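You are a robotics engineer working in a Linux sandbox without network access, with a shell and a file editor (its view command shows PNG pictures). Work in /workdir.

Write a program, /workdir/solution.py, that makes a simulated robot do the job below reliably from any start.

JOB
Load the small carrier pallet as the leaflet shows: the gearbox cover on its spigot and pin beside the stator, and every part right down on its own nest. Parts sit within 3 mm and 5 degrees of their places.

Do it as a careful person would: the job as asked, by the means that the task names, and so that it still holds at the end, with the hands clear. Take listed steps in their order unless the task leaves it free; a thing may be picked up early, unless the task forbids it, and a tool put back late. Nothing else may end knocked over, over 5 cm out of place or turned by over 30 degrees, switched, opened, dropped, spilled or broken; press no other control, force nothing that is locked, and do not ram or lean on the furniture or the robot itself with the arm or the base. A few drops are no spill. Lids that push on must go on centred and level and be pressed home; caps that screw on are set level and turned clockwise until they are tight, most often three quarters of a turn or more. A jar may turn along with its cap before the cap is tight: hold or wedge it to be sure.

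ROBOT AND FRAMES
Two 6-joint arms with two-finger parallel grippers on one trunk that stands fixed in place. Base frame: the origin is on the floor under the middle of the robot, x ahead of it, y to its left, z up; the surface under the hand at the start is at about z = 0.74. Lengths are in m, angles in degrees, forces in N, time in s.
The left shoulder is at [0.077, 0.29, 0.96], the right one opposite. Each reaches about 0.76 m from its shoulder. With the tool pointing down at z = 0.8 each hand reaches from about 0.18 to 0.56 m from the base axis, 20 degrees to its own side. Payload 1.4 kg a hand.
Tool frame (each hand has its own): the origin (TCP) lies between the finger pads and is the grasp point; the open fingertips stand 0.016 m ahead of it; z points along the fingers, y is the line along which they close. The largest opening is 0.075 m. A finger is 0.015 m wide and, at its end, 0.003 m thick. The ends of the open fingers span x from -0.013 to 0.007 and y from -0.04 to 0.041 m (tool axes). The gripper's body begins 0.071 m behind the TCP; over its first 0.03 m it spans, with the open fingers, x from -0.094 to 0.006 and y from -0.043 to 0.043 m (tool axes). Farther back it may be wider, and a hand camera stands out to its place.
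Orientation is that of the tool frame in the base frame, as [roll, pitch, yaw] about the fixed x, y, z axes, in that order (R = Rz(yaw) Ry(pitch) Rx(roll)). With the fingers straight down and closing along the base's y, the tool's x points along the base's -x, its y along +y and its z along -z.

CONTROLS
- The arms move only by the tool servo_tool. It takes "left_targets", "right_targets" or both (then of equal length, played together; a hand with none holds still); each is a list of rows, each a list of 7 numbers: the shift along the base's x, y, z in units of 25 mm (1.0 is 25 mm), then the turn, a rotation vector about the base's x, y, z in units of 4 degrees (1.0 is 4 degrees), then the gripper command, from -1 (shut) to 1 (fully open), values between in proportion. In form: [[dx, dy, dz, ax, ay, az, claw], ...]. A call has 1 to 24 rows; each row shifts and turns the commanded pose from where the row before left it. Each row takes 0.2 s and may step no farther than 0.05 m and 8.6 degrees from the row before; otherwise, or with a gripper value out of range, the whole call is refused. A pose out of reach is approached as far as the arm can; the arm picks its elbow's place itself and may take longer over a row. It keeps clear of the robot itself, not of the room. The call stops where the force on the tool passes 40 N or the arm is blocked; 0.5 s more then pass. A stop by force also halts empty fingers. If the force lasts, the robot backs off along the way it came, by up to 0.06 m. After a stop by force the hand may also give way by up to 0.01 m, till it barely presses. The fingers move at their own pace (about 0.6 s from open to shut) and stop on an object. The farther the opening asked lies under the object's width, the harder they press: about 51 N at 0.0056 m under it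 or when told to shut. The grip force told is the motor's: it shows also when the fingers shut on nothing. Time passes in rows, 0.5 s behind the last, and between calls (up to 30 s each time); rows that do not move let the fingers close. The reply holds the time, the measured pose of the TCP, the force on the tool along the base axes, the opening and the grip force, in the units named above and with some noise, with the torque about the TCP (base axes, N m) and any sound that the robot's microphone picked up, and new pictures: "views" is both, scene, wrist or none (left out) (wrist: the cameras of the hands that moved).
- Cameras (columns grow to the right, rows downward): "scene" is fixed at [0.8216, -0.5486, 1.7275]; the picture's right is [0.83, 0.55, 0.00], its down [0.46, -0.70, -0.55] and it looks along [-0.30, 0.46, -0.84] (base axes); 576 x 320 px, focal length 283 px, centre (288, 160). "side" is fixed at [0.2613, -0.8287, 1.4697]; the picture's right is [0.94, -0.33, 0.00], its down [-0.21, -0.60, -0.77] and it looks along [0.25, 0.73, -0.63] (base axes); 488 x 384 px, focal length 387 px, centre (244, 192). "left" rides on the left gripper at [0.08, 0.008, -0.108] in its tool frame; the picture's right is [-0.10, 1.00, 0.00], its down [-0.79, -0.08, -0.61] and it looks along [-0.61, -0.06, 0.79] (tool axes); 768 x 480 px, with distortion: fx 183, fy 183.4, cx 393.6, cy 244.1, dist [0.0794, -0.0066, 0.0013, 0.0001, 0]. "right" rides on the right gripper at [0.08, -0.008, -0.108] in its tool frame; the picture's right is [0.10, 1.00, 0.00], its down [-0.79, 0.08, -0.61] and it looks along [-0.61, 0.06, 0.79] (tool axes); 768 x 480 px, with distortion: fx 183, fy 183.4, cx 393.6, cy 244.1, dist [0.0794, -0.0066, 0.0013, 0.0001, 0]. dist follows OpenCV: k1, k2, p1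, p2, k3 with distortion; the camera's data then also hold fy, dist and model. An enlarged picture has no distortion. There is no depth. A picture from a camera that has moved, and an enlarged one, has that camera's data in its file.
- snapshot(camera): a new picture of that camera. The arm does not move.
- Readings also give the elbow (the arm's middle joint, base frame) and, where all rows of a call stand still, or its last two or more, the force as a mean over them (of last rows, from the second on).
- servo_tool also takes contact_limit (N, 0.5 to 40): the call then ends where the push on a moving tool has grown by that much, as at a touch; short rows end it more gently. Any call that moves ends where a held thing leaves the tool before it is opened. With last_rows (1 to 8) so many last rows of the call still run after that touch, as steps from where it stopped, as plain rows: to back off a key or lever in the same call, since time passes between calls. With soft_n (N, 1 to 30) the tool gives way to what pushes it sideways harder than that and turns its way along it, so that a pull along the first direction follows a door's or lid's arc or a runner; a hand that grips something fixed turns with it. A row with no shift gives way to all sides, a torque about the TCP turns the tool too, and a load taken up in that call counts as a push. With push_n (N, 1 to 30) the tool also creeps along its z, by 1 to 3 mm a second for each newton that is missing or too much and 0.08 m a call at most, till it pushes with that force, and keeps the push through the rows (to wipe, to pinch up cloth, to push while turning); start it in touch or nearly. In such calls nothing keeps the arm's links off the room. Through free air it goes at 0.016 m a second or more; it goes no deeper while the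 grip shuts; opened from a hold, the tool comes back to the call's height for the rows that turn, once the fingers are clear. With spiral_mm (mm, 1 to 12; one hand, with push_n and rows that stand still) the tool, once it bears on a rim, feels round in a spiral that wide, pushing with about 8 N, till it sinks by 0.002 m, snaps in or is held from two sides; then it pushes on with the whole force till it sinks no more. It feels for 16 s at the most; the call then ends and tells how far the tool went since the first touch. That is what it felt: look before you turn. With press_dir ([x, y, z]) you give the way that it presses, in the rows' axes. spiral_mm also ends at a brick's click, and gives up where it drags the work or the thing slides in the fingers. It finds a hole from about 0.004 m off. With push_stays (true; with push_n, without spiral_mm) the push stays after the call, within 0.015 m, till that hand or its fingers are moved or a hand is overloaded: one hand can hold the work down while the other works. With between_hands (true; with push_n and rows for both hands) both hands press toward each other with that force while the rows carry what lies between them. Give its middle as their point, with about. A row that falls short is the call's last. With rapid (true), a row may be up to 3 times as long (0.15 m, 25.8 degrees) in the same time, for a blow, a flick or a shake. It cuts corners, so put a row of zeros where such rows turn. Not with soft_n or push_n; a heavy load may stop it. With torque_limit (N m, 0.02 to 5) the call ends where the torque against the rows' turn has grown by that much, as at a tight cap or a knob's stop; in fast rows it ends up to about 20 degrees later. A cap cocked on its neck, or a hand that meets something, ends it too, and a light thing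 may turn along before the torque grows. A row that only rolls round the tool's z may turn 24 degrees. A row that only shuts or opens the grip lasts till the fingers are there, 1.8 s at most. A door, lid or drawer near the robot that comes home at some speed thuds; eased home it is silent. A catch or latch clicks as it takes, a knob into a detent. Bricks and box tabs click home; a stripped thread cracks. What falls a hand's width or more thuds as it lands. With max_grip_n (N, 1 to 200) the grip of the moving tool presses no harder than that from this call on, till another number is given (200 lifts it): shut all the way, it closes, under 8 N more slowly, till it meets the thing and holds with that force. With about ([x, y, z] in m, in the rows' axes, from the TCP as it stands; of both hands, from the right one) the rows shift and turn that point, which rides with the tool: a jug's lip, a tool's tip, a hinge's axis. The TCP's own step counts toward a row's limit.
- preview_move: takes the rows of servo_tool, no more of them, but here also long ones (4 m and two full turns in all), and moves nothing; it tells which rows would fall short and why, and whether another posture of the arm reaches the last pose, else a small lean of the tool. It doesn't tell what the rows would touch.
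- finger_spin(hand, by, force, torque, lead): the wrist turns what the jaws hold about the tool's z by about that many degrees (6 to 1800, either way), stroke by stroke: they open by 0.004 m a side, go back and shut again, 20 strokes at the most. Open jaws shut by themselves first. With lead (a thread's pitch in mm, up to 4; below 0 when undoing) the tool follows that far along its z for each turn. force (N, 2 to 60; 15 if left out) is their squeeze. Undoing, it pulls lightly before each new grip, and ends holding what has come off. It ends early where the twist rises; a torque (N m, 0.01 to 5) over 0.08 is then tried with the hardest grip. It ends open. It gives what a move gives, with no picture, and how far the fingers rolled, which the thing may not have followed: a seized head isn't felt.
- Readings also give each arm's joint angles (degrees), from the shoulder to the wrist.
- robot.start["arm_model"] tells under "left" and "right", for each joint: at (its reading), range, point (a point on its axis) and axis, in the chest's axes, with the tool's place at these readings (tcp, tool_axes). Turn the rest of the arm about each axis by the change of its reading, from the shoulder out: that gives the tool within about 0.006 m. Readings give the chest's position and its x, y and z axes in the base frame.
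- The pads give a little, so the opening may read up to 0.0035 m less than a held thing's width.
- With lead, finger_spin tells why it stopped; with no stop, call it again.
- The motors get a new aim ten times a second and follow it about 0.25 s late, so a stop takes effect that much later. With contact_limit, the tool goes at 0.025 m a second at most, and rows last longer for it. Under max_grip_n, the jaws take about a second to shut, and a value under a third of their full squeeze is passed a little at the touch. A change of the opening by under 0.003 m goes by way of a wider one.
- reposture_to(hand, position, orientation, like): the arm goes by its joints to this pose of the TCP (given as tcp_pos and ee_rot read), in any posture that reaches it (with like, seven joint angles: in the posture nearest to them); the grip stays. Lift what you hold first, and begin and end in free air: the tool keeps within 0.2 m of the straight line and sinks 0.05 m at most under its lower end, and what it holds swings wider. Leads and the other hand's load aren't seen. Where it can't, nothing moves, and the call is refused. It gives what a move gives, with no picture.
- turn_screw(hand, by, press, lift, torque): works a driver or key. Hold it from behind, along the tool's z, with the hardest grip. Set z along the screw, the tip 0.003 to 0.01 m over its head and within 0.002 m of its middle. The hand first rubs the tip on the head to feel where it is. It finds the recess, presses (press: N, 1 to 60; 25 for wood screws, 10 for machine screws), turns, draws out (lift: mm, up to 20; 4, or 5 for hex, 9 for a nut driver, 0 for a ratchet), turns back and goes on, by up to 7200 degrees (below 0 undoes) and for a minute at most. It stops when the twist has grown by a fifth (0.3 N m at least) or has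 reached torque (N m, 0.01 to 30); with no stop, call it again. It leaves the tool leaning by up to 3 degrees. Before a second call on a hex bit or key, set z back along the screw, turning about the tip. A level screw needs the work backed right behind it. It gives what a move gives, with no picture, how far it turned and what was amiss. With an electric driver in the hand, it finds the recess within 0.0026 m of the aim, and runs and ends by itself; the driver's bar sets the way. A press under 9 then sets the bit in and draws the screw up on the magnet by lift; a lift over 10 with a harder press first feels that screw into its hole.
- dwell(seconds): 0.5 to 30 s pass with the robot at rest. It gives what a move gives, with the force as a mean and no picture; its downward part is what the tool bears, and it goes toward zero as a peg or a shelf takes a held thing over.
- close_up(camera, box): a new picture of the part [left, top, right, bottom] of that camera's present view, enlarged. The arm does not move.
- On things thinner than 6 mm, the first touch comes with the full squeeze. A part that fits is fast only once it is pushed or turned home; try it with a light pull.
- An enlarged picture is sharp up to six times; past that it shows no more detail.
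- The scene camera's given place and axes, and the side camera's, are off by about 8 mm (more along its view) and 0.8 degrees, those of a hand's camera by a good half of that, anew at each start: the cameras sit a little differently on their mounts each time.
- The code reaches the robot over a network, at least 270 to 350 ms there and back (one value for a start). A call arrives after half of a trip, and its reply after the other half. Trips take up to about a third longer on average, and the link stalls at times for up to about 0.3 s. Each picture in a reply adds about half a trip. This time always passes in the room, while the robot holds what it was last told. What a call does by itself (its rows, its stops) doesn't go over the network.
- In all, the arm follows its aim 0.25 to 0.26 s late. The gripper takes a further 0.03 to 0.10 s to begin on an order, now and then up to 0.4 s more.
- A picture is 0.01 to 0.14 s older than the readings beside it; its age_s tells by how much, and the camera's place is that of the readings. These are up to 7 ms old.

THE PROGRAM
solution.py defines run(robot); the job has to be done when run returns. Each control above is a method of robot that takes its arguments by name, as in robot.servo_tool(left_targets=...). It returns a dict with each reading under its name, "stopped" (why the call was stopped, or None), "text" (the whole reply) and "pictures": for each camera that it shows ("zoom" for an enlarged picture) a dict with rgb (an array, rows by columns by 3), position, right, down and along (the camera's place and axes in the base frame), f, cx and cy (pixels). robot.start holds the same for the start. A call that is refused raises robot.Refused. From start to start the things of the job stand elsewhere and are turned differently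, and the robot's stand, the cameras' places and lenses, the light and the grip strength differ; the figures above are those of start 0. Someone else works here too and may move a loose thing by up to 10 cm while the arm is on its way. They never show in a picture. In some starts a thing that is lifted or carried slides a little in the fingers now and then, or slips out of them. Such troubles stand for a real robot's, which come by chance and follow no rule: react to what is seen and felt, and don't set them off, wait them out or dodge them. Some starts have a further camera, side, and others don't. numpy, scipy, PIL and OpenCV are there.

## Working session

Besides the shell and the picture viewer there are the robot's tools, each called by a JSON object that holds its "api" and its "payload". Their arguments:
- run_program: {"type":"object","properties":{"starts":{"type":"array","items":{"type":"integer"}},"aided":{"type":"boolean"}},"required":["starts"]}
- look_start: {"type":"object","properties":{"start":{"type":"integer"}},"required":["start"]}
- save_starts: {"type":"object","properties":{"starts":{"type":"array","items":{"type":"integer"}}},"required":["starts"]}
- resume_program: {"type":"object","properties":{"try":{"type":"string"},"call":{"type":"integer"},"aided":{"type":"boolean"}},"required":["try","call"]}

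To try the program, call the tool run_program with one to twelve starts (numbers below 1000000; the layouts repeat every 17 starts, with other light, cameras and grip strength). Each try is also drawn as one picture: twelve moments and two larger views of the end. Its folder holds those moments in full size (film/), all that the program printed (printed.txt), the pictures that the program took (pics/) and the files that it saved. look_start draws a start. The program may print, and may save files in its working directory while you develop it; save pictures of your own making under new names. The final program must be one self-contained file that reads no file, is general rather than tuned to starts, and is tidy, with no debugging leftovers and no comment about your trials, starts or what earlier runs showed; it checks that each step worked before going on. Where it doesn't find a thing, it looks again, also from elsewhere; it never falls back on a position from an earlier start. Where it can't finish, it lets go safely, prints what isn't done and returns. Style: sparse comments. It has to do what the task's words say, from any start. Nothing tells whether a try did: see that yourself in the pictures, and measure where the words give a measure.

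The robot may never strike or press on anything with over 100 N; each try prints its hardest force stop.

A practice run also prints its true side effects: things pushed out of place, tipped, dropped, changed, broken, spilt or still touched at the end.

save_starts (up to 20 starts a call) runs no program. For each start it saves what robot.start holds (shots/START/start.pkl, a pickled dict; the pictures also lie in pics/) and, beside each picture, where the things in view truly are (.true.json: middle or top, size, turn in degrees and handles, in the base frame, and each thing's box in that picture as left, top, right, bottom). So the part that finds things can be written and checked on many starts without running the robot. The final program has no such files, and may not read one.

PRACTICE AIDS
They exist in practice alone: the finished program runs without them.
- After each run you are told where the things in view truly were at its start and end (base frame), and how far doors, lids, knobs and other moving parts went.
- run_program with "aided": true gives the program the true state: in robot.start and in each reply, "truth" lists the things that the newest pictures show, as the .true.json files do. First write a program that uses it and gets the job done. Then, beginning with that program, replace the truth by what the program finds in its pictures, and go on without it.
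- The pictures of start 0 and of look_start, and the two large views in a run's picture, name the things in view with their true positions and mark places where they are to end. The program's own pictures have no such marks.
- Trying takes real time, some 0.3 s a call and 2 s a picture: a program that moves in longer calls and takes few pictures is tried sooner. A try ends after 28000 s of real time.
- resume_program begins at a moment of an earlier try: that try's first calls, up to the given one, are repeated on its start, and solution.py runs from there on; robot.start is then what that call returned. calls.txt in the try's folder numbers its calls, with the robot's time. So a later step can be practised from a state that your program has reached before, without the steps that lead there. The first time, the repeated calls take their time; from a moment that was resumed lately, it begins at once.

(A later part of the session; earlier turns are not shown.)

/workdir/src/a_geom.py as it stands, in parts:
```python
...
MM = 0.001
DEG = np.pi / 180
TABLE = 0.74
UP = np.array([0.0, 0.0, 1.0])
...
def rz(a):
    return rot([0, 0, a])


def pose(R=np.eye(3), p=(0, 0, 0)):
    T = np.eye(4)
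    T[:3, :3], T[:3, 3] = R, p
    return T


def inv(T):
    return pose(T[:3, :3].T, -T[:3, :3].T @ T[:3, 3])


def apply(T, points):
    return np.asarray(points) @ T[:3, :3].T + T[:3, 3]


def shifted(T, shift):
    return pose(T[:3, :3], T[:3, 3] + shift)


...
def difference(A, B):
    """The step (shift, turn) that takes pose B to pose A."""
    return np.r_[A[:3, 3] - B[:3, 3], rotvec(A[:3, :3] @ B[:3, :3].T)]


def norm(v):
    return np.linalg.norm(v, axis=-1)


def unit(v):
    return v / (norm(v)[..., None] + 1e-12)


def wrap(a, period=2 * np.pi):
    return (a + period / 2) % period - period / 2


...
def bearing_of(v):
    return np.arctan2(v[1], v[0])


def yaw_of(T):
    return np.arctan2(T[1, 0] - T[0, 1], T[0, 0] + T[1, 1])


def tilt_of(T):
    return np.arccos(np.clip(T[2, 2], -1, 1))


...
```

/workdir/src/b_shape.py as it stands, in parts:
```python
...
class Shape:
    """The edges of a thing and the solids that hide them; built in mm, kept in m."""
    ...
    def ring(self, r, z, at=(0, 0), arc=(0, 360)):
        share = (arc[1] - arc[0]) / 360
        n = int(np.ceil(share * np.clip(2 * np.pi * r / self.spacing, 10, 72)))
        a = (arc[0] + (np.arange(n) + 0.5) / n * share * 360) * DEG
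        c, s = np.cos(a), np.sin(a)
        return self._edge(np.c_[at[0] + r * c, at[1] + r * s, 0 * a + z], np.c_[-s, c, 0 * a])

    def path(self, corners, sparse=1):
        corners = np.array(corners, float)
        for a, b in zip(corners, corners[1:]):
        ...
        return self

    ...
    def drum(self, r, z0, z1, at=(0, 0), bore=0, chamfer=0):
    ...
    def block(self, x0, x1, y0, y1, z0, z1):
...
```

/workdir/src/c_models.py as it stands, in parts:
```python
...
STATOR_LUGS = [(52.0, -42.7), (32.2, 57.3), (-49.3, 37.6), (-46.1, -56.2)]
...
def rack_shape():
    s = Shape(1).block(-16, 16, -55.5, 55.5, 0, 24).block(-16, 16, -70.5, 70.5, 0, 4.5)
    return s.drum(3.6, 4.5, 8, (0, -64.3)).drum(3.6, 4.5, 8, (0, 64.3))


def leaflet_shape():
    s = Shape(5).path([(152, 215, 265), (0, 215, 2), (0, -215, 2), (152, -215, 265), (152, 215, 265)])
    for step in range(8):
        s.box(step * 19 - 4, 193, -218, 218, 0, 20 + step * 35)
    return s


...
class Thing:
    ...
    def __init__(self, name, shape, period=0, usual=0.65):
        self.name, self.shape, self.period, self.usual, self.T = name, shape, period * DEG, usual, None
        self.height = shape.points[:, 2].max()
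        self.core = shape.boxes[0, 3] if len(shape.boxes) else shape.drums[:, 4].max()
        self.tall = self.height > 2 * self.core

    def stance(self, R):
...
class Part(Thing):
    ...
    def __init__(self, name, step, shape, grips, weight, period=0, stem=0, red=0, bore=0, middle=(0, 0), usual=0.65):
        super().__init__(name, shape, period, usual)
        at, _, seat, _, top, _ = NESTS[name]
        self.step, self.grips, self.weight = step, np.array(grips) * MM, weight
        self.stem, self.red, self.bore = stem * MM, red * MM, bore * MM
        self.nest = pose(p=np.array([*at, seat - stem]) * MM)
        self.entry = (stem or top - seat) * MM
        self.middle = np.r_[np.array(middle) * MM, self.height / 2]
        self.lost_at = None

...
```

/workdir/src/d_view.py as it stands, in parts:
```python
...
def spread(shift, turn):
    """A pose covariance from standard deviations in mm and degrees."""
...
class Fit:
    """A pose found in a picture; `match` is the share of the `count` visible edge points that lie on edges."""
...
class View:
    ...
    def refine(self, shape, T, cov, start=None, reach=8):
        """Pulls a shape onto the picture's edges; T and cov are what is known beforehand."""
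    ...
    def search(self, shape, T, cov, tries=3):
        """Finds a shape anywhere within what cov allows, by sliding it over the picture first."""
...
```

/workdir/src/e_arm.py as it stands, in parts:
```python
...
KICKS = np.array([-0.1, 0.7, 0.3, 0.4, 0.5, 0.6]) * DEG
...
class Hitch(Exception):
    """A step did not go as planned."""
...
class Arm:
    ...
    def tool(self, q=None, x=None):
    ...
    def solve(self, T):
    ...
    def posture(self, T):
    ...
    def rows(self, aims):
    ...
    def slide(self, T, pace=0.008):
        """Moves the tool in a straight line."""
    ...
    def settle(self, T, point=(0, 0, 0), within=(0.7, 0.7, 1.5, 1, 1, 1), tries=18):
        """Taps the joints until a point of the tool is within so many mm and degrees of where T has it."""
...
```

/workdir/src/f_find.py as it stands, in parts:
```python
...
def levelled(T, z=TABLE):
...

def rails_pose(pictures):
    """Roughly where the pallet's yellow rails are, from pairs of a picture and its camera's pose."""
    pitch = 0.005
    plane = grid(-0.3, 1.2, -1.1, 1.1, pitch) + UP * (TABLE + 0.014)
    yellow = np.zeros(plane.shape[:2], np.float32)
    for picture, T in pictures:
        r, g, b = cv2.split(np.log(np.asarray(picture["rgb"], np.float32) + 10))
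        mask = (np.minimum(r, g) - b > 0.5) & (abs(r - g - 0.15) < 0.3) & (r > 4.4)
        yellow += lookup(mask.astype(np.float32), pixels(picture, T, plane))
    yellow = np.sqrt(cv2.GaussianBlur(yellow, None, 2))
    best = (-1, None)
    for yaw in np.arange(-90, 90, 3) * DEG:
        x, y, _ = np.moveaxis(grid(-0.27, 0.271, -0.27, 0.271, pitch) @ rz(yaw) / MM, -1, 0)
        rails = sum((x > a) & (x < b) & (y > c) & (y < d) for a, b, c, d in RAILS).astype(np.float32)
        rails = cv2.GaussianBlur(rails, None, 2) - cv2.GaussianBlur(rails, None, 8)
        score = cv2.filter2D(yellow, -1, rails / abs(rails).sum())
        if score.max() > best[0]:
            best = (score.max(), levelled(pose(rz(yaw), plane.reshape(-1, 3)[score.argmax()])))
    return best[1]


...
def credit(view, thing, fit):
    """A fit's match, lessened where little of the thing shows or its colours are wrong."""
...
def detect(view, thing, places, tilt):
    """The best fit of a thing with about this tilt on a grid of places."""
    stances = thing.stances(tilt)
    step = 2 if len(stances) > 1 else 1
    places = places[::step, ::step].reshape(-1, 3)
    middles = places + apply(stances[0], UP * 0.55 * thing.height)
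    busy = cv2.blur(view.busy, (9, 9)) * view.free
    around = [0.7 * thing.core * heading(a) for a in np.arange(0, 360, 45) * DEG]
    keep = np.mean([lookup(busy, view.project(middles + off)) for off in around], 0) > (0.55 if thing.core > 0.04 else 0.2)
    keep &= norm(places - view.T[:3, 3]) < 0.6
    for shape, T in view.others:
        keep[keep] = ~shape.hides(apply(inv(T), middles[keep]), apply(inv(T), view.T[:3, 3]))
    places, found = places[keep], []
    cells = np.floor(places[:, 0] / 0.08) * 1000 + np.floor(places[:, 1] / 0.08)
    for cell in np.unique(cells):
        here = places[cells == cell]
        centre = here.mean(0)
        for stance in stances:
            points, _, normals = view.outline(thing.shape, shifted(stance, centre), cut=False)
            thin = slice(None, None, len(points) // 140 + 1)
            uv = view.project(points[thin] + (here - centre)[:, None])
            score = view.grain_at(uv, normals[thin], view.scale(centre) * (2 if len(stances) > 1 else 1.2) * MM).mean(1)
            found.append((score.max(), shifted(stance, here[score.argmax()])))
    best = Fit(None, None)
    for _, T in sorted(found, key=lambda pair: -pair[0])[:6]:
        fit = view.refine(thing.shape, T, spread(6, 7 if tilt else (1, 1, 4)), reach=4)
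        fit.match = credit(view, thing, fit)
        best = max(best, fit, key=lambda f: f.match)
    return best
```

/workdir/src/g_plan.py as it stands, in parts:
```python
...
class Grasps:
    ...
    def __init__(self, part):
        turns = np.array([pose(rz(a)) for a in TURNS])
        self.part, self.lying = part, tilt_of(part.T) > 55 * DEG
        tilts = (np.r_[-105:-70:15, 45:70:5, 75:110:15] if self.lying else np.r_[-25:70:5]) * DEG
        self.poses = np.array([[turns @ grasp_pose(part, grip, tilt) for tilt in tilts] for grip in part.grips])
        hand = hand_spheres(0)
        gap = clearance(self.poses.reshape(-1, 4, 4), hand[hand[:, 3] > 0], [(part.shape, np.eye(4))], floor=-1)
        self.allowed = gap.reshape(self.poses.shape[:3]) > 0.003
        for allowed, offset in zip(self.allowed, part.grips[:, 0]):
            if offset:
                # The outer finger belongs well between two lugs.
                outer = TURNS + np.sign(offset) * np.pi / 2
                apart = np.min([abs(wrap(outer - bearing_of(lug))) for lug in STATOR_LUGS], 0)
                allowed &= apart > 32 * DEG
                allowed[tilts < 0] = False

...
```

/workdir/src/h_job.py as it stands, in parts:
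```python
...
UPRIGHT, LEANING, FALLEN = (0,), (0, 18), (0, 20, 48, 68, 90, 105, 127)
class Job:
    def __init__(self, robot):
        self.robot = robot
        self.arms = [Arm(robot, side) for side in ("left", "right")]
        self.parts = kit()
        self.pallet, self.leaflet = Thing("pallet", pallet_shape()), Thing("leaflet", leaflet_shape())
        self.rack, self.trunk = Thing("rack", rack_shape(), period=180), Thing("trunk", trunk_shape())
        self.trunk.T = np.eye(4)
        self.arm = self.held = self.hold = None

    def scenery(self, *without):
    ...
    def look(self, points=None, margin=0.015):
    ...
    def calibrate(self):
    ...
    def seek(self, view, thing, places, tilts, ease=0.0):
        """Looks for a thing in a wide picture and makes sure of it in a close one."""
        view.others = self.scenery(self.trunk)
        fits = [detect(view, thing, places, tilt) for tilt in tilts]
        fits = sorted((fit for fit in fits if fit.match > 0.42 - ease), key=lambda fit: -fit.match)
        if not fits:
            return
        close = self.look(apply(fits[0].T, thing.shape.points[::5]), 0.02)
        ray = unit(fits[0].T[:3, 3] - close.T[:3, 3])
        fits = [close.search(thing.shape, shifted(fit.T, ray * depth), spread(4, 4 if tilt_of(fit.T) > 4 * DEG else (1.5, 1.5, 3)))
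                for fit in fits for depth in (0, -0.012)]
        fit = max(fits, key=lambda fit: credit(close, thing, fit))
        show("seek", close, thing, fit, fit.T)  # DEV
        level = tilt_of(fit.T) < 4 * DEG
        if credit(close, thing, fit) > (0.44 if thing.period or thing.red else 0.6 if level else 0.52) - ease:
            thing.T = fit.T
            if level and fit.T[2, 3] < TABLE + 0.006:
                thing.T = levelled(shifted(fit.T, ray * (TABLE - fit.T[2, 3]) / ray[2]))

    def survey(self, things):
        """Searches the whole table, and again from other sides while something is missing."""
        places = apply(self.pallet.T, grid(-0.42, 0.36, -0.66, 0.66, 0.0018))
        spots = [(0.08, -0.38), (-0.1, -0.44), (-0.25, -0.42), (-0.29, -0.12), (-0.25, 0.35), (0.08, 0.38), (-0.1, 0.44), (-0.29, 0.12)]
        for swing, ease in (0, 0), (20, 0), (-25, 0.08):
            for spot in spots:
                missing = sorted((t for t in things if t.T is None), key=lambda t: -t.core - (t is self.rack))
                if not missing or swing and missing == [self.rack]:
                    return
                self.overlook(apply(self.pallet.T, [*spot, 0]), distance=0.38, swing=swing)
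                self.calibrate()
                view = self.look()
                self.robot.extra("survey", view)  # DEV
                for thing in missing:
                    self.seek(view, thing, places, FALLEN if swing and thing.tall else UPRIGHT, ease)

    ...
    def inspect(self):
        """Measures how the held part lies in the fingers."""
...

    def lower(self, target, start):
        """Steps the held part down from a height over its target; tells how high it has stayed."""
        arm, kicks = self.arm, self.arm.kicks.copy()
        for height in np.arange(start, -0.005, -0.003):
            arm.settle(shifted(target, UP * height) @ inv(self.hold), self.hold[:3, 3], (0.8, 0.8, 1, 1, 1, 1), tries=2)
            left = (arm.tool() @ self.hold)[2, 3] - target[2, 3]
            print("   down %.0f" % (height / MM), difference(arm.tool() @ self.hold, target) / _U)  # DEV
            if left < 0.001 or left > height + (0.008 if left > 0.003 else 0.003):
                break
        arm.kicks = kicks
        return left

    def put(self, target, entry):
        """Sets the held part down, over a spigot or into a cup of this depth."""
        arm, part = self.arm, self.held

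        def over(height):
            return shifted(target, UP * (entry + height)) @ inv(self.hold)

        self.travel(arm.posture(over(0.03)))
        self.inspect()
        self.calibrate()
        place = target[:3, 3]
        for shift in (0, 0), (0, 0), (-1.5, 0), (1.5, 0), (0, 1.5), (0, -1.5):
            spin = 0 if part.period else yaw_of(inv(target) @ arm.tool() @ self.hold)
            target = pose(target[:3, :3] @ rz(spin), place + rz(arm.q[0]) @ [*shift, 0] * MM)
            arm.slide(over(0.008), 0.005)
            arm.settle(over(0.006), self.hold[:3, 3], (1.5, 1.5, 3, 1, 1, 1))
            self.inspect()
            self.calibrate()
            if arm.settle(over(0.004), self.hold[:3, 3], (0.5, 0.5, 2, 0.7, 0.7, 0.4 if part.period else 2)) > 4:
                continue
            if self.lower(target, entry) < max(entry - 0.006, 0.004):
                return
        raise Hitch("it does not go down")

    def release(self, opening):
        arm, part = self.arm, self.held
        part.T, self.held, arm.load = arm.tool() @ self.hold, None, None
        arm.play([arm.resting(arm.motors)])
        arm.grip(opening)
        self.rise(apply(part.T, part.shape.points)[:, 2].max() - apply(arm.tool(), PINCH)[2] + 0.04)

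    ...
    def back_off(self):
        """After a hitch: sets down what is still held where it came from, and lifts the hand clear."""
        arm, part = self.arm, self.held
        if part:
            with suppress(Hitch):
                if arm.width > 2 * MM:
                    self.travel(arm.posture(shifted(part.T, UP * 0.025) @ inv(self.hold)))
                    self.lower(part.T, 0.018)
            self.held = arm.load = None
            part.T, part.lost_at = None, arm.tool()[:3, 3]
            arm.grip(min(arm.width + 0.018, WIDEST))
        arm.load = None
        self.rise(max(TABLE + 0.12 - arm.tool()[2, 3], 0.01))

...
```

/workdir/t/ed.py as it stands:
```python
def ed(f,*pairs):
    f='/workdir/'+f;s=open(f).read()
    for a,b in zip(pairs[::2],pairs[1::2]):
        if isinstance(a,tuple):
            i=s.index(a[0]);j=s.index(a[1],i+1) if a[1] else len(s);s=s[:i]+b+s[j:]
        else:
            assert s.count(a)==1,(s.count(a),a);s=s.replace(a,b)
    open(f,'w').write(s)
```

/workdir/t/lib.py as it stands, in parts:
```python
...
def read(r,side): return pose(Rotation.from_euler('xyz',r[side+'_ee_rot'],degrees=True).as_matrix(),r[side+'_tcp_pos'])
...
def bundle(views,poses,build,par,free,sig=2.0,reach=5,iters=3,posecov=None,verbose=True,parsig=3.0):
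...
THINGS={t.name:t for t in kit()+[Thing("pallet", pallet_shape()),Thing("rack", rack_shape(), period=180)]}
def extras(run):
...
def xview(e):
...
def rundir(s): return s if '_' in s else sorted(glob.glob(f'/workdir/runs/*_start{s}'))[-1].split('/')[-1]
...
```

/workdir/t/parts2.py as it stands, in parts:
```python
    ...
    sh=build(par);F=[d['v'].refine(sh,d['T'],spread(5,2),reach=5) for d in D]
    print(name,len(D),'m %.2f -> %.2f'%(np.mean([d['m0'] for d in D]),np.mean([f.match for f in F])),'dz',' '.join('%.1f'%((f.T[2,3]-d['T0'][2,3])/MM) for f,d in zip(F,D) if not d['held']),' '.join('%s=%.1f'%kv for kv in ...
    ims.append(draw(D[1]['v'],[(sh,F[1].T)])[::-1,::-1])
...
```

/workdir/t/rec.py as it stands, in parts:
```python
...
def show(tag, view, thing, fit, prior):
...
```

View /workdir/t/a.png

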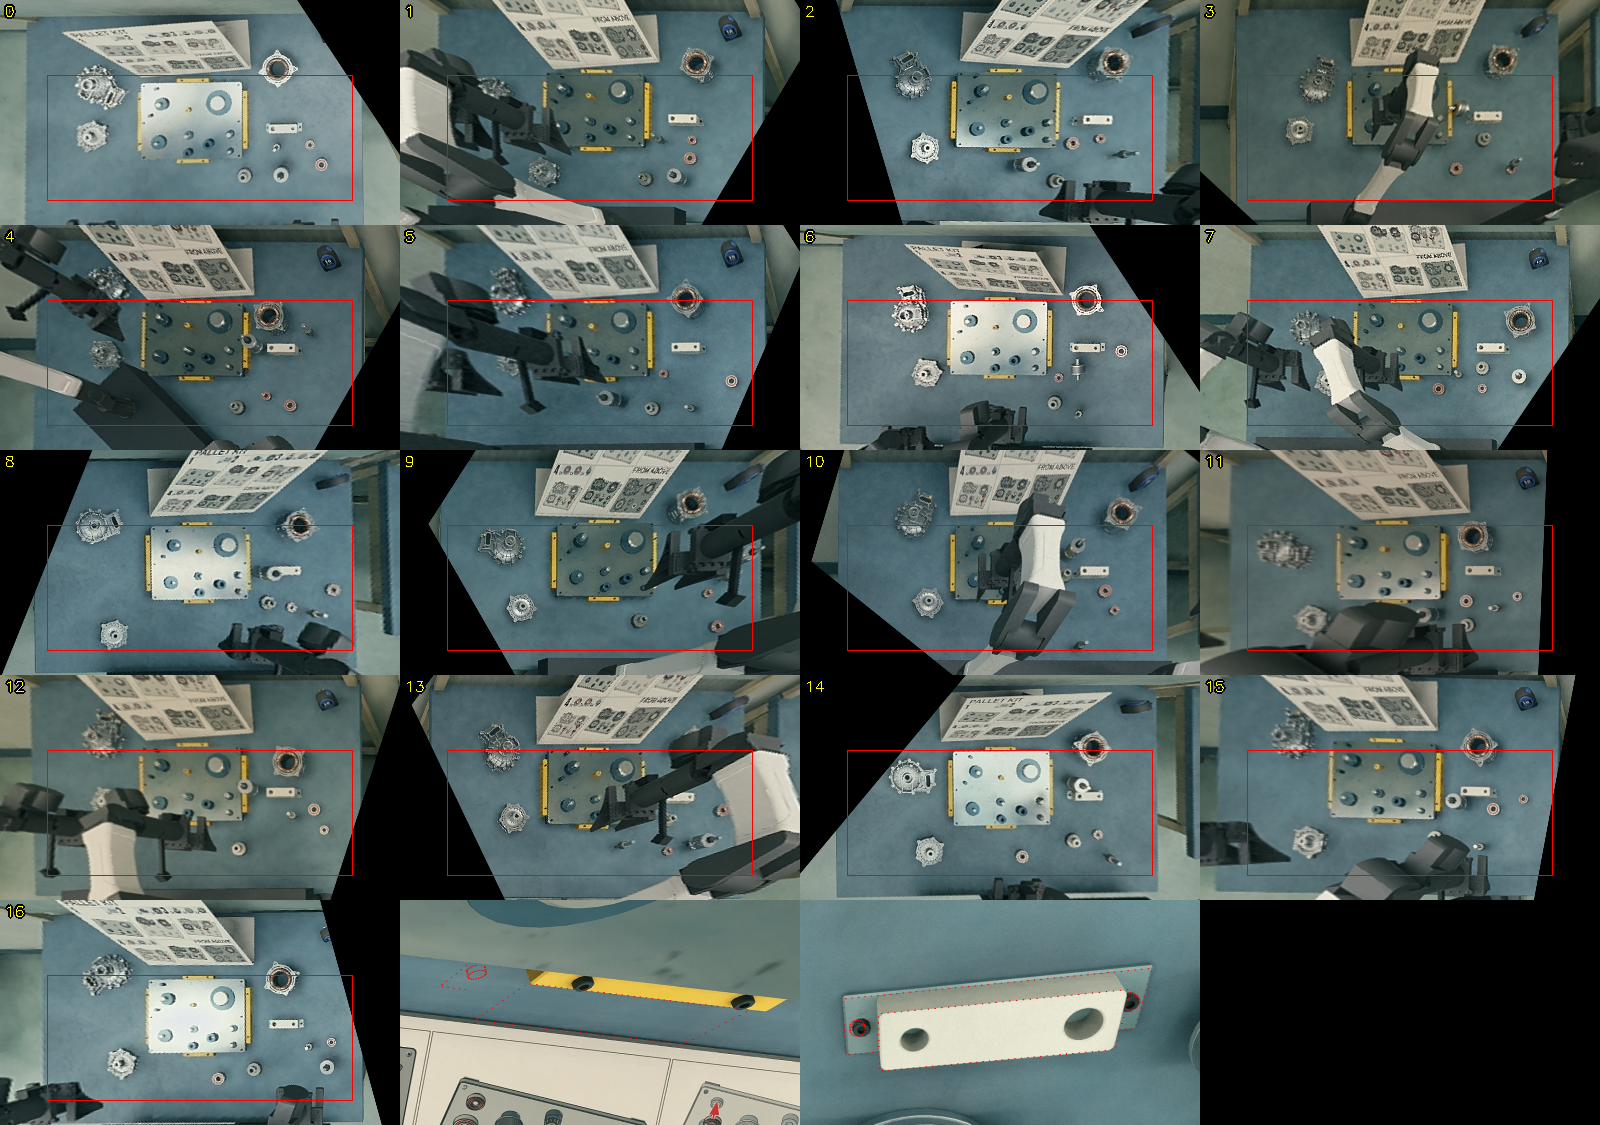

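```bash
cd /workdir; cat > t/an25.py <<'E'
import glob,re,collections,sys,numpy as np
np.set_printoptions(precision=2,suppress=True,linewidth=170)
seek=collections.defaultdict(list);rows=[]
for f in sorted(sum((glob.glob('/workdir/runs/%s*/out.txt'%p) for p in sys.argv[1:]),[])):
    cur=[];name=None
    for l in open(f):
        if l.startswith('plan'): name=l.split()[1]
        m=re.match(r' +#\d+ seek (?:[\d.]+ )?([a-z ]+) m([\d.]+) n(\d+)',l)
        if m: seek[m[1]].append((float(m[2]),int(m[3])))
        if l.startswith('   down'):
            v=[float(x) for x in re.findall(r'-?[\d.]+',l)];cur.append(v)
        elif not 'tap' in l and cur:
            rows.append((f.split('/')[-2],name,cur));cur=[]
print(len(rows))
for r,n,c in rows:
    if any(v[3]-v[0]>3.3 and v[3]>3 for v in c) or c[-1][3]>2: print(r,n,' '.join('%d:%.1f(%.1f)'%(v[0],v[3],np.hypot(v[1],v[2])) for v in c))
for k,v in seek.items(): print(k,np.sort([m for m,n in v if m>.43]))
E
python3 t/an25.py 018 019 02; python3 - <<'E'
exec(open('/workdir/t/lib.py').read())
V=[];P=[]
for run in '021_start12','021_start13','021_start14','021_start15','020_start1','020_start4':
    e=[e for e in extras(run) if e.get('name')=='rack'][-1];T=e['T']
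    pal=[T for n,T in e['others'] if n=='pallet'][0]
    if abs(yaw_of(inv(pal)@T))>1: T=T@pose(rz(np.pi))
    print(apply(inv(pal),T[:3,3]),yaw_of(inv(pal)@T)/DEG,e['match'])
    V.append(xview(e));P.append(T)
def build(p):
    s=Shape(1).block(-p['w'],p['w'],-p['l'],p['l'],0,p['h']).block(-16,16,-70.5,70.5,0,4.5)
    return s.drum(3.56, 4.5, 8, (0, -64.3)).drum(3.56, 4.5, 8, (0, 64.3)).ring(p['r1'],p['h'],(0,p['y1'])).ring(p['r2'],p['h'],(0,p['y2']))
par=dict(w=16,l=55.5,h=24,r1=8.5,y1=37,r2=6.5,y2=-39)
par,ms=bundle(V,P,build,par,list(par),sig=4,reach=10,iters=4);par,ms=bundle(V,P,build,par,list(par));print({k:round(v,1) for k,v in par.items()},ms)
E
```

```text
222
018_start14 cover 16:18.0(0.5) 12:12.6(0.5) 10:11.9(0.9) 7:11.5(1.2) 4:4.9(2.2) 1:1.8(1.8) -2:1.8(1.6)
018_start14 wide 11:13.6(1.5) 8:13.6(3.0) 5:4.6(0.0) 2:2.6(0.2) -1:0.1(0.3) -4:-0.2(0.4)
018_start2 cover 16:15.9(0.5) 12:11.8(1.1) 10:11.4(0.1) 7:11.4(0.2) 4:9.1(4.5) 1:7.2(4.1) -2:5.3(4.3)
018_start2 wide 11:15.0(1.5) 8:8.9(0.4) 5:8.3(0.6) 2:0.2(0.4) -1:0.2(0.4) -4:-0.1(0.7)
018_start3 stator 11:12.4(0.4) 8:11.8(0.6) 5:10.6(1.1) 2:6.9(1.0) -1:6.6(0.8) -4:5.5(0.5)
018_start3 stator 11:8.4(1.6) 8:8.6(0.8) 5:6.9(0.6) 2:5.4(0.6) -1:5.0(0.4) -4:-2.1(1.0)
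018_start3 rotor 18:19.9(8.1) 15:14.8(5.8) 12:10.3(4.3) 9:7.3(4.1) 6:6.3(1.5) 3:6.0(1.4) 0:5.7(1.8) -3:5.3(1.7)
018_start3 rotor 18:16.4(5.4) 15:13.9(4.9) 12:9.2(8.0) 9:7.6(7.5) 6:6.6(2.6) 3:6.5(2.4) 0:5.6(2.4) -3:4.3(2.8)
018_start3 rotor 18:6.0(9.1) 15:7.5(12.1) 12:7.3(10.3) 9:13.0(9.9) 6:10.2(4.9) 3:5.3(1.0) 0:5.3(1.3) -3:4.7(1.4)
018_start6 stator 11:11.0(0.6) 8:9.0(0.4) 5:6.5(0.9) 2:6.3(1.1) -1:4.6(0.7) -4:-2.9(1.7)
018_start6 rotor 18:14.6(12.5) 15:9.4(1.6) 12:10.1(6.4) 9:10.8(8.9) 6:10.7(11.0) 3:10.3(12.2) 0:10.0(12.7)
019_start0 wide 11:10.1(1.4) 8:10.0(1.3) 5:8.4(0.9) 2:0.6(0.1)
019_start3 shield 13:12.9(2.7) 10:10.9(2.5) 7:10.7(2.2) 4:10.0(2.9) 1:9.4(3.0)
019_start3 shield 13:13.4(0.6) 10:11.5(2.3) 7:10.6(2.2) 4:10.1(3.3) 1:9.4(2.4)
019_start3 narrow 9:9.7(0.2) 6:8.1(0.9) 3:7.4(0.5) 0:0.4(0.8)
019_start9 stator 11:10.5(1.0) 8:4.9(2.5) 5:5.9(0.6) 2:5.3(0.6) -1:5.2(0.6) -4:4.3(0.3)
019_start9 rotor 18:17.4(0.2) 15:16.8(0.7) 12:11.4(0.5) 9:8.8(0.6) 6:10.1(1.0) 3:1.2(0.5) 0:0.7(0.5)
020_start1 shield 13:15.3(0.9) 10:13.5(2.2) 7:13.3(3.9) 4:13.4(5.5)
020_start1 shield 13:10.6(1.4) 10:9.8(1.1) 7:7.2(1.2) 4:2.8(1.0) 1:2.4(0.9) -2:2.1(0.7)
020_start5 stator 11:11.9(0.1) 8:6.4(1.3) 5:5.9(0.5) 2:5.9(0.9) -1:-1.6(0.7)
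020_start7 gear 16:17.7(0.6) 14:13.7(0.3) 11:13.1(0.8) 8:12.1(0.6) 5:6.2(0.3) 2:0.7(0.4)
020_start8 cover 16:15.5(0.7) 12:13.5(0.3) 10:12.9(1.3) 7:7.1(0.5) 4:5.7(1.9) 1:5.3(2.2) -2:4.8(2.4)
020_start8 stator 11:10.5(0.0) 8:7.7(0.6) 5:7.2(0.3) 2:6.4(0.2) -1:6.0(0.9) -4:4.4(1.4)
021_start10 cover 16:16.4(0.7) 12:12.8(0.1) 10:12.0(0.6) 7:11.4(1.9) 4:0.7(0.6)
021_start10 narrow 9:10.8(0.3) 6:7.0(0.4) 3:6.3(0.5)
021_start12 stator 11:9.8(0.3) 8:8.2(0.2) 5:7.6(0.3) 2:6.2(0.5) -1:-1.4(0.7)
021_start12 wide 11:12.0(0.4) 8:8.6(0.4) 5:8.9(0.8) 2:0.5(0.4)
021_start13 cover 16:13.1(0.3) 12:13.1(0.3) 10:11.7(1.0) 7:7.5(0.9) 4:7.0(1.0) 1:6.1(2.4) -2:-0.2(1.3)
021_start13 stator 11:11.0(0.5) 8:9.3(0.9) 5:8.8(1.3) 2:11.0(2.5)
021_start13 stator 11:1.6(5.1) 8:11.5(7.3) 5:10.9(4.3) 2:11.3(9.2)
021_start13 stator 11:8.3(4.0) 8:7.0(1.7) 5:3.5(0.4) 2:5.8(1.9) -1:15.9(4.0)
021_start13 stator 18:21.9(10.0) 15:13.5(5.2) 12:8.3(6.3) 9:7.6(3.8) 6:4.7(4.7) 3:1.2(2.4) 0:0.7(2.0)
021_start14 stator 11:12.6(0.7) 8:5.7(2.2) 5:6.1(0.6) 2:5.5(0.3) -1:4.8(0.8) -4:4.2(2.4)
021_start14 rotor 18:16.4(0.9) 15:16.1(1.1) 12:5.5(2.0) 9:2.8(1.7) 6:11.8(1.6) 3:-1.6(1.7)
021_start14 gear 16:17.5(1.0) 14:16.2(3.0) 11:15.8(3.2) 8:15.5(4.2) 5:14.3(6.5)
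021_start14 gear 16:17.9(1.9) 14:15.9(2.7) 11:15.6(3.8) 8:15.1(4.4) 5:14.5(6.9)
021_start14 wide 11:17.8(5.4) 8:8.0(0.5) 5:5.2(0.3) 2:1.8(0.4) -1:0.0(0.5)
021_start15 cover 16:16.7(1.7) 12:12.6(0.9) 10:13.3(2.4) 7:12.8(3.3) 4:4.3(0.9) 1:0.5(1.4)
021_start16 cover 16:15.8(0.7) 12:15.1(0.9) 10:14.7(1.8) 7:14.2(2.6) 4:13.5(4.0)
021_start16 stator 18:4.2(14.6) 15:9.6(4.7) 12:7.9(7.4) 9:6.0(4.7) 6:6.3(0.6) 3:6.2(2.1) 0:5.8(2.1) -3:5.7(6.0)
021_start7 cover 16:17.8(0.3) 12:14.7(3.0) 10:13.8(2.9) 7:12.8(6.3) 4:11.9(6.8)
021_start7 cover 16:16.1(1.3) 12:14.0(0.4) 10:12.8(1.9) 7:12.2(4.1) 4:11.6(7.1)
021_start7 cover 16:18.2(0.5) 12:12.1(0.5) 10:11.2(1.1) 7:10.7(1.3) 4:3.8(1.0) 1:0.9(0.6)
rack [0.44 0.45 0.47 0.48 0.48 0.48 0.48 0.48 0.51 0.51 0.54 0.54 0.62 0.62 0.62 0.63 0.63 0.64 0.64 0.64 0.64 0.64 0.65 0.66 0.66 0.7  0.79]
stator [0.5  0.5  0.5  0.51 0.52 0.52 0.52 0.52 0.52 0.52 0.52 0.52 0.65 0.73 0.73 0.74 0.75 0.76 0.77 0.78 0.79 0.79 0.79 0.79 0.8  0.8  0.8  0.8  0.81 0.81 0.82 0.82 0.83
 0.84 0.86 0.86 0.87 0.87 0.87 0.87 0.89]
gear [0.68 0.7  0.74 0.74 0.75 0.76 0.77 0.77 0.77 0.77 0.78 0.79 0.8  0.8  0.82 0.82 0.82 0.82 0.82 0.83 0.84 0.84 0.87]
rotor [0.44 0.44 0.44 0.44 0.45 0.45 0.45 0.45 0.45 0.45 0.45 0.45 0.45 0.46 0.46 0.46 0.46 0.46 0.47 0.47 0.47 0.47 0.48 0.48 0.48 0.48 0.48 0.5  0.51 0.53 0.53 0.54 0.55
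 0.56 0.59 0.59 0.6  0.6  0.6  0.6  0.62 0.62 0.62 0.63 0.64 0.64 0.64 0.65 0.65 0.71 0.74 0.74 0.75 0.75 0.76 0.77 0.77 0.77 0.78 0.79 0.79 0.79 0.81 0.83 0.84 0.85
 0.85]
narrow bearing [0.52 0.52 0.56 0.57 0.71 0.77 0.79 0.79 0.79 0.79 0.79 0.8  0.8  0.81 0.81 0.82 0.82 0.83 0.83 0.83 0.84 0.84 0.84 0.85 0.86 0.86 0.87 0.88 0.94]
pinion [0.44 0.44 0.44 0.45 0.45 0.46 0.47 0.47 0.47 0.47 0.48 0.49 0.49 0.49 0.5  0.56 0.56 0.57 0.63 0.69 0.69 0.69 0.69 0.7  0.73 0.73 0.73 0.78 0.78 0.79 0.79 0.8  0.8
 0.81 0.84 0.85 0.86 0.87 0.87 0.88]
shield [0.6  0.61 0.62 0.62 0.63 0.63 0.63 0.64 0.64 0.64 0.65 0.65 0.65 0.65 0.65 0.66 0.66 0.67 0.68 0.68 0.68 0.7  0.72 0.73]
wide bearing [0.71 0.77 0.77 0.79 0.79 0.79 0.8  0.8  0.81 0.82 0.82 0.82 0.82 0.83 0.83 0.84 0.84 0.85 0.85 0.86 0.86 0.87 0.96]
cover [0.51 0.53 0.54 0.55 0.56 0.56 0.57 0.58 0.58 0.58 0.59 0.6  0.6  0.62 0.62 0.62 0.64 0.65 0.66 0.67 0.67 0.71 0.72 0.73]
[-0.032 -0.344 -0.003] -0.7567221200094987 0.6382908666724004
[-0.033 -0.344 -0.003] -1.0215429192485244 0.6511923376416986
[-0.031 -0.343 -0.005] -0.9069368226532825 0.6435963397668484
[-0.034 -0.342 -0.   ] 0.7217786485811513 0.540977723436533
[-0.03  -0.343 -0.008] -0.43305706613763517 0.6376887911110684
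[-0.03  -0.332  0.005] 0.5766790441469747 0.7886145879237962
match 0.644 min 0.48 step 0.97 | match 0.678 min 0.50 step 0.85 | match 0.712 min 0.51 step 0.21 | match 0.709 min 0.51 step 0.08 | 
match 0.707 min 0.50 step 1.46 | match 0.716 min 0.50 step 0.12 | match 0.717 min 0.50 step 0.02 | 
{'w': np.float64(16.2), 'l': np.float64(55.1), 'h': np.float64(24.7), 'r1': np.float64(8.6), 'y1': np.float64(38.7), 'r2': np.float64(6.6), 'y2': np.float64(-38.7)} [0.773 0.775 0.773 0.698 0.783 0.5  ]
```

```bash
cd /workdir; f() { grep -A$3 "plan $2" runs/$1/out.txt | grep -v -e sight -e pallet | sed 's/^ *//;s/\. / /g;s/\.\]/]/g;s/-0 /0 /g' | awk '/down/&&!d{d=1; print p2; print p1} d{print} {p2=p1;p1=$0}' | head -$4 | cut -c1-140; }; f 021_start14 gear 90 17; echo; f 021_start7 cover 90 17; echo; f 020_start8 cover 60 22; echo; f 020_start1 shield 60 12
```

```text
tap [0 0.5 0.1 -0.5 0 0 ] [-0.1 0.1 0.3 -0.9 0 0 ] [-0.1 0.2 0.3 1.9 -0.1 0.2]
tap [0 0.3 0.1 0.1 0 0 ] [0 0 0.4 0 0 0 ] [-0.2 0.5 0 -0.4 -0.1 0.2]
down 16 [-1 0 17.5 -0.1 0.1 0.1]
tap [0 0.6 0 -0.6 0 0 ] [0 0.4 0 -1.2 -0.1 0 ] [-0.2 0.8 1.1 1.6 -0.1 0.2]
tap [0 0.2 0.1 0.5 0 0 ] [0 0 0 0.1 0.1 0 ] [-0.2 1 -0.6 -0.3 -0.1 0.2]
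down 14 [2.5 -1.6 16.2 -0.4 -0.6 0.1]
tap [0 0.6 0.2 0 0 0 ] [0 0.1 0 -0.1 -0.1 0 ] [-0.2 1.3 -0.4 1.2 -0.1 0.2]
tap [0 0.5 0.2 0.1 0 0 ] [0 0 0 0 0 -0] [-0.2 1.6 -0.1 0 -0.1 0.2]
down 11 [2.9 -1.3 15.8 -0.3 -0.6 0.2]
tap [0 0.9 0.2 -0.2 0 0 ] [0 0 0 -0.1 0 0 ] [-0.2 2 0.2 1.2 -0.1 0.2]
tap [0 0.8 0.2 -0.1 0 0 ] [0 0.1 -0.1 -0.1 0 0 ] [-0.2 2.4 0.5 1.4 -0.1 0.2]
down 8 [3.8 -1.7 15.5 -0.4 -0.8 0.2]
tap [0 1.1 0.3 -0.3 0 0 ] [0 0.2 0 -0.6 0 0 ] [-0.2 2.7 0.9 1.4 -0.1 0.2]
tap [0 0.9 0.4 0.2 0 0 ] [0 0.1 -0.1 0 0 0 ] [-0.2 3.1 1.2 0.2 -0.1 0.2]
down 5 [6 -2.5 14.3 -0.5 -1.1 0.2]
tap [0 -0.6 0.1 0 0 0 ] [0 -0.4 0 -0.1 0.1 0 ] [-0.1 1.7 0.3 1.9 -0.1 0.2]
#338 held w29.1 gear m0.61 n158 [-2 0.7 0.2 2.1 5.6 0 ] truth [518 107] 47 52.0 7

tap [0 0.3 0.1 -0.4 0 0 ] [0 0 0 -0.5 0 0 ] [0.1 0.5 -0.7 0.4 0.1 0.6]
tap [0 0.2 0.1 0.1 0 0 ] [0 -0.1 0.2 0.1 0 0 ] [0.1 0.8 -0.5 0.1 0.1 0.6]
down 16 [0.3 0 17.8 0 0.1 0 ]
tap [0 0.5 0.1 -0.4 0 0 ] [0 0.6 -0.1 -0.8 -0.1 0 ] [0.1 1.2 -0.6 0.3 0.1 0.6]
tap [0 -0.1 0.2 0.4 0 0 ] [0 0.1 -0.2 0.2 0 0 ] [0.1 1.5 -0.2 0.2 0.1 0.6]
down 12 [2.8 -1 14.7 -0.1 -0.2 0 ]
tap [0 0.2 0.3 0.2 0 0 ] [0 -0.1 0.4 -0.2 0.1 0 ] [0.1 1.1 0.2 0.4 0.1 0.6]
tap [0 0.2 0.2 0.1 0 0 ] [0 0.1 -0.2 0 0 0 ] [0.1 1.6 0.1 0.8 0.1 0.6]
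down 10 [2.7 -1.1 13.8 -0.1 -0.2 0 ]
tap [0 0.5 0.3 0 0 0 ] [0 0.1 0.2 -0.8 0.1 0 ] [0.1 1.7 0.6 -0.1 0.1 0.6]
tap [0 0.2 0.3 0.6 -0.1 0 ] [0 0 0.2 -0.6 -0.1 0 ] [0.1 2 0.6 1.1 0.1 0.6]
down 7 [5.7 -2.7 12.8 -0.5 -0.9 0 ]
tap [0 0.4 0.4 0.7 0 0 ] [0 0 0.3 -0.4 0 0 ] [0.1 2.3 0.8 1.5 0.1 0.6]
tap [0 0.3 0.4 1 0 0 ] [0 0 0.1 -0.1 0 0 ] [0.1 2.7 0.9 2 0.1 0.6]
down 4 [6.2 -2.8 11.9 -0.6 -1.1 0 ]
tap [0 -0.4 0.2 0.6 0 0 ] [0 -0.2 0.2 0.6 0 0 ] [0.1 1.5 -0.7 0.1 0.1 0.6]
#96 held w38.7 cover m0.55 n466 [-4.9 2.2 0.6 2.9 6.9 -1.4] truth [639 35] 43 -92.0 8

tap [0 0.5 0.1 -0.5 0 0 ] [0 0.4 0.2 -1.2 0 0 ] [0 0.4 0.1 1.3 0.7 0.6]
tap [0 0 0.1 0.3 0 0 ] [0 0 0 0.7 0 0 ] [0 0.4 -0.3 0.4 0.7 0.6]
down 16 [-0.7 0 15.5 0.1 0.3 0 ]
tap [0 0.4 0 -0.6 0 0 ] [0 0.4 -0.1 -0.4 0 0 ] [0 0.6 -0.1 0.8 0.7 0.6]
down 12 [0.2 -0.2 13.5 0 0.2 0 ]
tap [0 0.4 0.1 -0.5 0 0 ] [0 0 0.1 -0.1 0 0 ] [0 0.6 0.3 0.9 0.7 0.6]
tap [0 0.4 0.1 -0.4 0 0 ] [0 0.2 0 -0.4 0 0 ] [0 1 0.4 1.2 0.7 0.6]
down 10 [1.2 -0.6 12.9 0 -0.1 0 ]
tap [0 0.6 0.2 -0.4 0 0 ] [0 0.5 0.1 -0.8 -0.1 0 ] [0 1.2 0.6 1.2 0.7 0.6]
tap [0 0.2 0.2 0.2 0 0 ] [0 0.1 0.3 -0.1 0 -0.1] [0 1.3 0.7 -0.1 0.7 0.6]
down 7 [0.5 -0.2 7.1 0 0 0.1]
tap [0 0.4 0.1 -0.3 0 0 ] [0 0.3 0 -0.6 0 -0.1] [0 1.5 0.5 0.8 0.7 0.6]
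tap [0 0.1 0.1 0.2 0 0 ] [0 0 0 0 0 -0] [0 1.5 0.7 0.3 0.7 0.6]
down 4 [1.8 -0.6 5.7 -0.2 -0.3 0.2]
tap [0 0.5 0.1 -0.1 0 0 ] [0 0 0.5 -0.9 -0.2 0 ] [0 1.8 0.9 0.4 0.7 0.6]
tap [0 0.4 0 0.2 0.2 0.2] [0 0 0 0.1 0 0 ] [0 2.2 0.2 0.6 0.5 0.6]
down 1 [2.2 0 5.3 -0.2 -0.7 0.3]
tap [0 0.8 0 -0.1 0.3 0.2] [0 0.1 0 -0.1 0 0 ] [0 2.5 0.4 -0.2 0.8 0.9]
tap [0 0.7 0.1 0 0.3 0 ] [0 0 0 0 0 0] [0 2.9 0.6 -0.2 1.2 0.6]
down -2 [2.4 0.1 4.8 -0.1 -0.7 0.4]
plan cover 2.8/2.8 here 1.4 left tilt 40 [0 40] [69 105 38 0] [-12 55 63 23 4 -4] [-14 55 64 22 -2 -5]
tap [0.1 0.7 0 0 0 0 ] [0.2 0.7 -0.1 0 0 0 ] [0 0.4 0.3 1.3 0.7 0.6]

tap [0 0.5 0.1 -0.5 0 0 ] [-0.1 0.1 0.3 -0.6 0 0 ] [0.2 0 -0.3 0.1 0.6 0.5]
tap [0 0.3 0.1 -0.1 0 0 ] [0 0 0 0 0 -0] [0.1 0.3 -0.6 0 0.6 0.5]
down 13 [0.7 -0.6 15.3 -0.1 -0.1 0 ]
tap [0 0.6 0.2 -0.4 0 0 ] [0 0.1 0.2 -0.6 0 0 ] [0.1 0.7 -0.3 0.3 0.6 0.5]
tap [0 0.4 0.2 0 0 0 ] [0 0.1 -0.2 0.1 0 0 ] [0.1 1 -0.4 0.2 0.6 0.5]
down 10 [1.8 -1.2 13.5 -0.2 -0.2 0 ]
tap [0 0.7 0.2 -0.3 -0.1 0 ] [0 0.2 -0.6 0.1 -0.1 0 ] [0.1 1.2 0 0.2 0.6 0.5]
tap [0 0.8 0.3 0 0 0 ] [0 0.1 0.1 -0.1 0 0 ] [0.1 1.5 0.5 0.6 0.6 0.5]
down 7 [3.5 -1.8 13.3 -0.2 -0.4 0 ]
tap [0 1 0.4 -0.2 0 0 ] [0 0.5 -0.9 0.5 0 0 ] [0.1 1.9 0.7 0.6 0.6 0.5]
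tap [0 0.9 0.5 -0.1 0 0 ] [0 0.3 -0.6 0.4 0 0 ] [0.1 2.1 1.2 1.1 0.6 0.5]
down 4 [4.9 -2.4 13.4 -0.2 -0.3 0 ]
```

```bash
cd /workdir; python3 - <<'E'
import sys; sys.path.insert(0,'t')
from ed import ed
ed('src/c_models.py',
("    s = Shape(1).block(-16, 16, -55.5","def leaflet_shape"),
'''    s = Shape(1).block(-16.2, 16.2, -55.1, 55.1, 0, 24.7).block(-16, 16, -70.5, 70.5, 0, 4.5)
    s.ring(8.6, 24.7, (0, 38.7)).ring(6.6, 24.7, (0, -38.7))
    return s.drum(3.6, 4.5, 8, (0, -64.3)).drum(3.6, 4.5, 8, (0, 64.3))


''',
"        self.tall = self.height > 2 * self.core\n","        self.tall, self.middle = self.height > 2 * self.core, UP * self.height / 2\n",
"        self.middle = np.r_[np.array(middle) * MM, self.height / 2]\n","        self.middle[:2] = np.array(middle) * MM\n")
ed('src/f_find.py',
'"""The best fit of a thing with about this tilt on a grid of places."""','"""The likeliest fits of a thing with about this tilt on a grid of places."""',
("    best = Fit(None, None)",None),
'''    fits = []
    for _, T in sorted(found, key=lambda pair: -pair[0])[:100]:
        if len(fits) < 8 and sum(apart(thing, T, fit.T) < 0.025 for fit in fits) < 4:
            fits.append(view.refine(thing.shape, T, spread(6, 7 if tilt else (1, 1, 4)), reach=4))
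            fits[-1].match = credit(view, thing, fits[-1])
    return fits


def best_turn(view, thing, fit):
    """Tries a thing all round its axis, since lugs also match in part at wrong turns."""
    T = levelled(fit.T @ pose(p=UP * thing.height), apply(fit.T, UP * thing.height)[2] - thing.height)
    fits = [view.search(thing.shape, T @ pose(rz(a)), spread(3, (1.5, 1.5, 4)), tries=1) for a in np.arange(0, thing.period, 15 * DEG)]
    return max([fit, *fits], key=lambda fit: credit(view, thing, fit))
''',
"def rails_pose",'''def apart(thing, A, B):
    return norm(apply(A, thing.middle) - apply(B, thing.middle))


def rails_pose''')
ed('src/g_plan.py',"apart = np.min([abs(wrap(outer - bearing_of(lug))) for lug in STATOR_LUGS], 0)\n                allowed &= apart > 32 * DEG",
"allowed &= np.min([abs(wrap(outer - bearing_of(lug))) for lug in STATOR_LUGS], 0) > 32 * DEG")
ed('src/h_job.py',
'rack_shape(), period=180','rack_shape(), period=360',
('        """Looks for a thing in a wide picture',"    def survey"),
'''        """Looks for a thing in a wide picture and follows up the best leads in close ones."""
        view.others = self.scenery(self.trunk)
        thorough = tilts is FALLEN
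        leads = [fit for tilt in tilts for fit in detect(view, thing, places, tilt) if fit.match > (0.33 if thorough else 0.42 - ease)]
        leads.sort(key=lambda fit: -fit.match)
        for _ in range(3 if thorough else 1):
            if leads and thing.T is None:
                here = [fit for fit in leads if apart(thing, fit.T, leads[0].T) < 0.025]
                leads = [fit for fit in leads if fit not in here]
                self.confirm(thing, here[:8 if len(tilts) > 1 else 2], ease)

    def confirm(self, thing, leads, ease):
        view = self.look(apply(leads[0].T, thing.shape.points[::5]), 0.022)
        ray = unit(leads[0].T[:3, 3] - view.T[:3, 3])
        fits = [view.search(thing.shape, shifted(lead.T, ray * depth), spread(4, 5 if tilt_of(lead.T) > 4 * DEG else (1.5, 1.5, 3)))
                for lead in leads for depth in (0, -0.012)]
        fit = max(fits, key=lambda fit: credit(view, thing, fit))
        if credit(view, thing, fit) > 0.3:
            fit = best_turn(view, thing, fit)
        show("seek %.2f" % credit(view, thing, fit), view, thing, fit, leads[0].T)  # DEV
        share = 0.7 if thing.red and not thing.period else 0.8 if tilt_of(fit.T) > 40 * DEG else 0.88
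        if credit(view, thing, fit) > share * thing.usual - ease:
            thing.T = fit.T
            if tilt_of(fit.T) < 4 * DEG and fit.T[2, 3] < TABLE + 0.006:
                thing.T = levelled(shifted(fit.T, ray * (TABLE - fit.T[2, 3]) / ray[2]))

''',
("    def lower(self","    def put("),
'''    def lower(self, target, entry=0.0):
        """Taps the held part down toward its target until it sinks no more; tells how high it has stayed."""
        arm, kicks, lowest, idle = self.arm, self.arm.kicks.copy(), np.inf, 0
        for _ in range(30):
            miss = difference(arm.tool() @ self.hold, target)
            print("   down %.0f" % idle, miss / _U)  # DEV
            left, height = miss[2], max(miss[2] - 0.003, -0.001)
            lowest, idle = (left, 0) if left < lowest - 0.001 else (lowest, idle + 1)
            if entry and left > entry - 0.004 and norm(miss[:2]) > (1.3 if left > entry else 2.2) * MM:
                # Pushing on the rim would only bend the wrist farther off.
                if left < entry + MM:
                    arm.kicks = np.minimum(arm.kicks, np.maximum(kicks, KICKS))
                height, lowest = max(left, entry + 0.0015), np.inf
            elif left < 0.001 or idle > (5 if left > 0.003 else 2):
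                break
            arm.settle(shifted(target, UP * height) @ inv(self.hold), self.hold[:3, 3], (0.6, 0.6, 1, 1, 1, 1), tries=1)
        arm.kicks = kicks
        return left

''',
("        place = target[:3, 3]\n","    def release"),
'''        place = target[:3, 3]
        for shift in (-0.4, 0), (-0.4, 0), (-1.5, 0), (1.2, 0), (0, 1.5), (0, -1.5):
            spin = 0 if part.period else yaw_of(inv(target) @ arm.tool() @ self.hold)
            target = pose(target[:3, :3] @ rz(spin), place + rz(arm.q[0]) @ [*shift, 0] * MM)
            if norm(arm.solve(over(0)) - arm.posture(over(0))) > 2 * DEG:
                raise Hitch("it has turned too far in the fingers")
            arm.slide(over(0.008), 0.005)
            if arm.settle(over(0.006), self.hold[:3, 3], (1.5, 1.5, 3, 1, 1, 1)) > 4:
                break
            self.inspect()
            self.calibrate()
            if arm.settle(over(0.004), self.hold[:3, 3], (0.7, 0.7, 2, 0.7, 0.7, 0.4 if part.period else 2)) > 4:
                continue
            if self.lower(target, entry) < (entry - 0.004 if entry else 0.006):
                return
        raise Hitch("it does not go down")

''',
"self.lower(part.T, 0.018)","self.lower(part.T)")
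E
sed -i 's/rack_shape(), period=180/rack_shape(), period=360/' t/lib.py
cat > t/an26.py <<'E'
exec(open('t/lib.py').read())
np.set_printoptions(precision=1)
for a in sys.argv[1:]:
  run,calls=a.split(':');calls=eval(calls+',')
  for e in extras(rundir(run)):
    if e['call'] in calls and e.get('name','pallet')!='pallet':
        v=xview(e);p=THINGS[e['name']];v.others=[o for o in v.others if o[0] is not p.shape]
        f=v.refine(p.shape,e['T'],spread(2,2));t0=time.time();g=best_turn(v,p,f)
        print(run,e['call'],p.name,'%.2f -> %.2f'%(credit(v,p,f),credit(v,p,g)),difference(g.T,f.T)/np.repeat([MM,DEG],3),'%.1fs'%(time.time()-t0))
E
python3 t/an26.py 13:428,435,817,861,866,35 16:30 12:29,36
```

```text
13 35 rack 0.77 -> 0.78 [ 0.1  0.  -0.2  0.1 -0.   0. ] 0.9s
13 428 stator 0.00 -> 0.58 [   0.3    0.3   -0.3   -0.5    0.2 -175.1] 1.2s
13 435 stator 0.00 -> 0.56 [ 0.2  0.3 -0.1  0.5 -0.3  9.7] 1.4s
13 817 stator 0.57 -> 0.71 [   0.    -0.1    0.    -0.2   -0.9 -179.3] 1.7s
13 861 stator 0.52 -> 0.63 [   0.     0.    -0.    -0.    -0.2 -179.3] 2.1s
13 866 cover 0.64 -> 0.64 [0. 0. 0. 0. 0. 0.] 1.2s
13 866 stator 0.00 -> 0.64 [ -0.1   0.    0.2  -1.1   0.4 177.4] 0.9s
13 866 rotor 0.72 -> 0.72 [0. 0. 0. 0. 0. 0.] 0.0s
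13 866 gear 0.67 -> 0.67 [0. 0. 0. 0. 0. 0.] 0.0s
13 866 shield 0.70 -> 0.70 [0. 0. 0. 0. 0. 0.] 1.1s
13 866 wide bearing 0.67 -> 0.67 [0. 0. 0. 0. 0. 0.] 0.0s
13 866 narrow bearing 0.63 -> 0.63 [0. 0. 0. 0. 0. 0.] 0.0s
13 866 pinion 0.59 -> 0.59 [0. 0. 0. 0. 0. 0.] 0.0s
16 30 rack 0.29 -> 0.29 [0. 0. 0. 0. 0. 0.] 0.9s
12 29 rack 0.28 -> 0.30 [  -0.4    3.5    0.5   -7.7   -2.6 -179.1] 1.0s
12 36 rack 0.77 -> 0.77 [ 0.1  0.  -0.1  0.1 -0.   0. ] 0.9s
```

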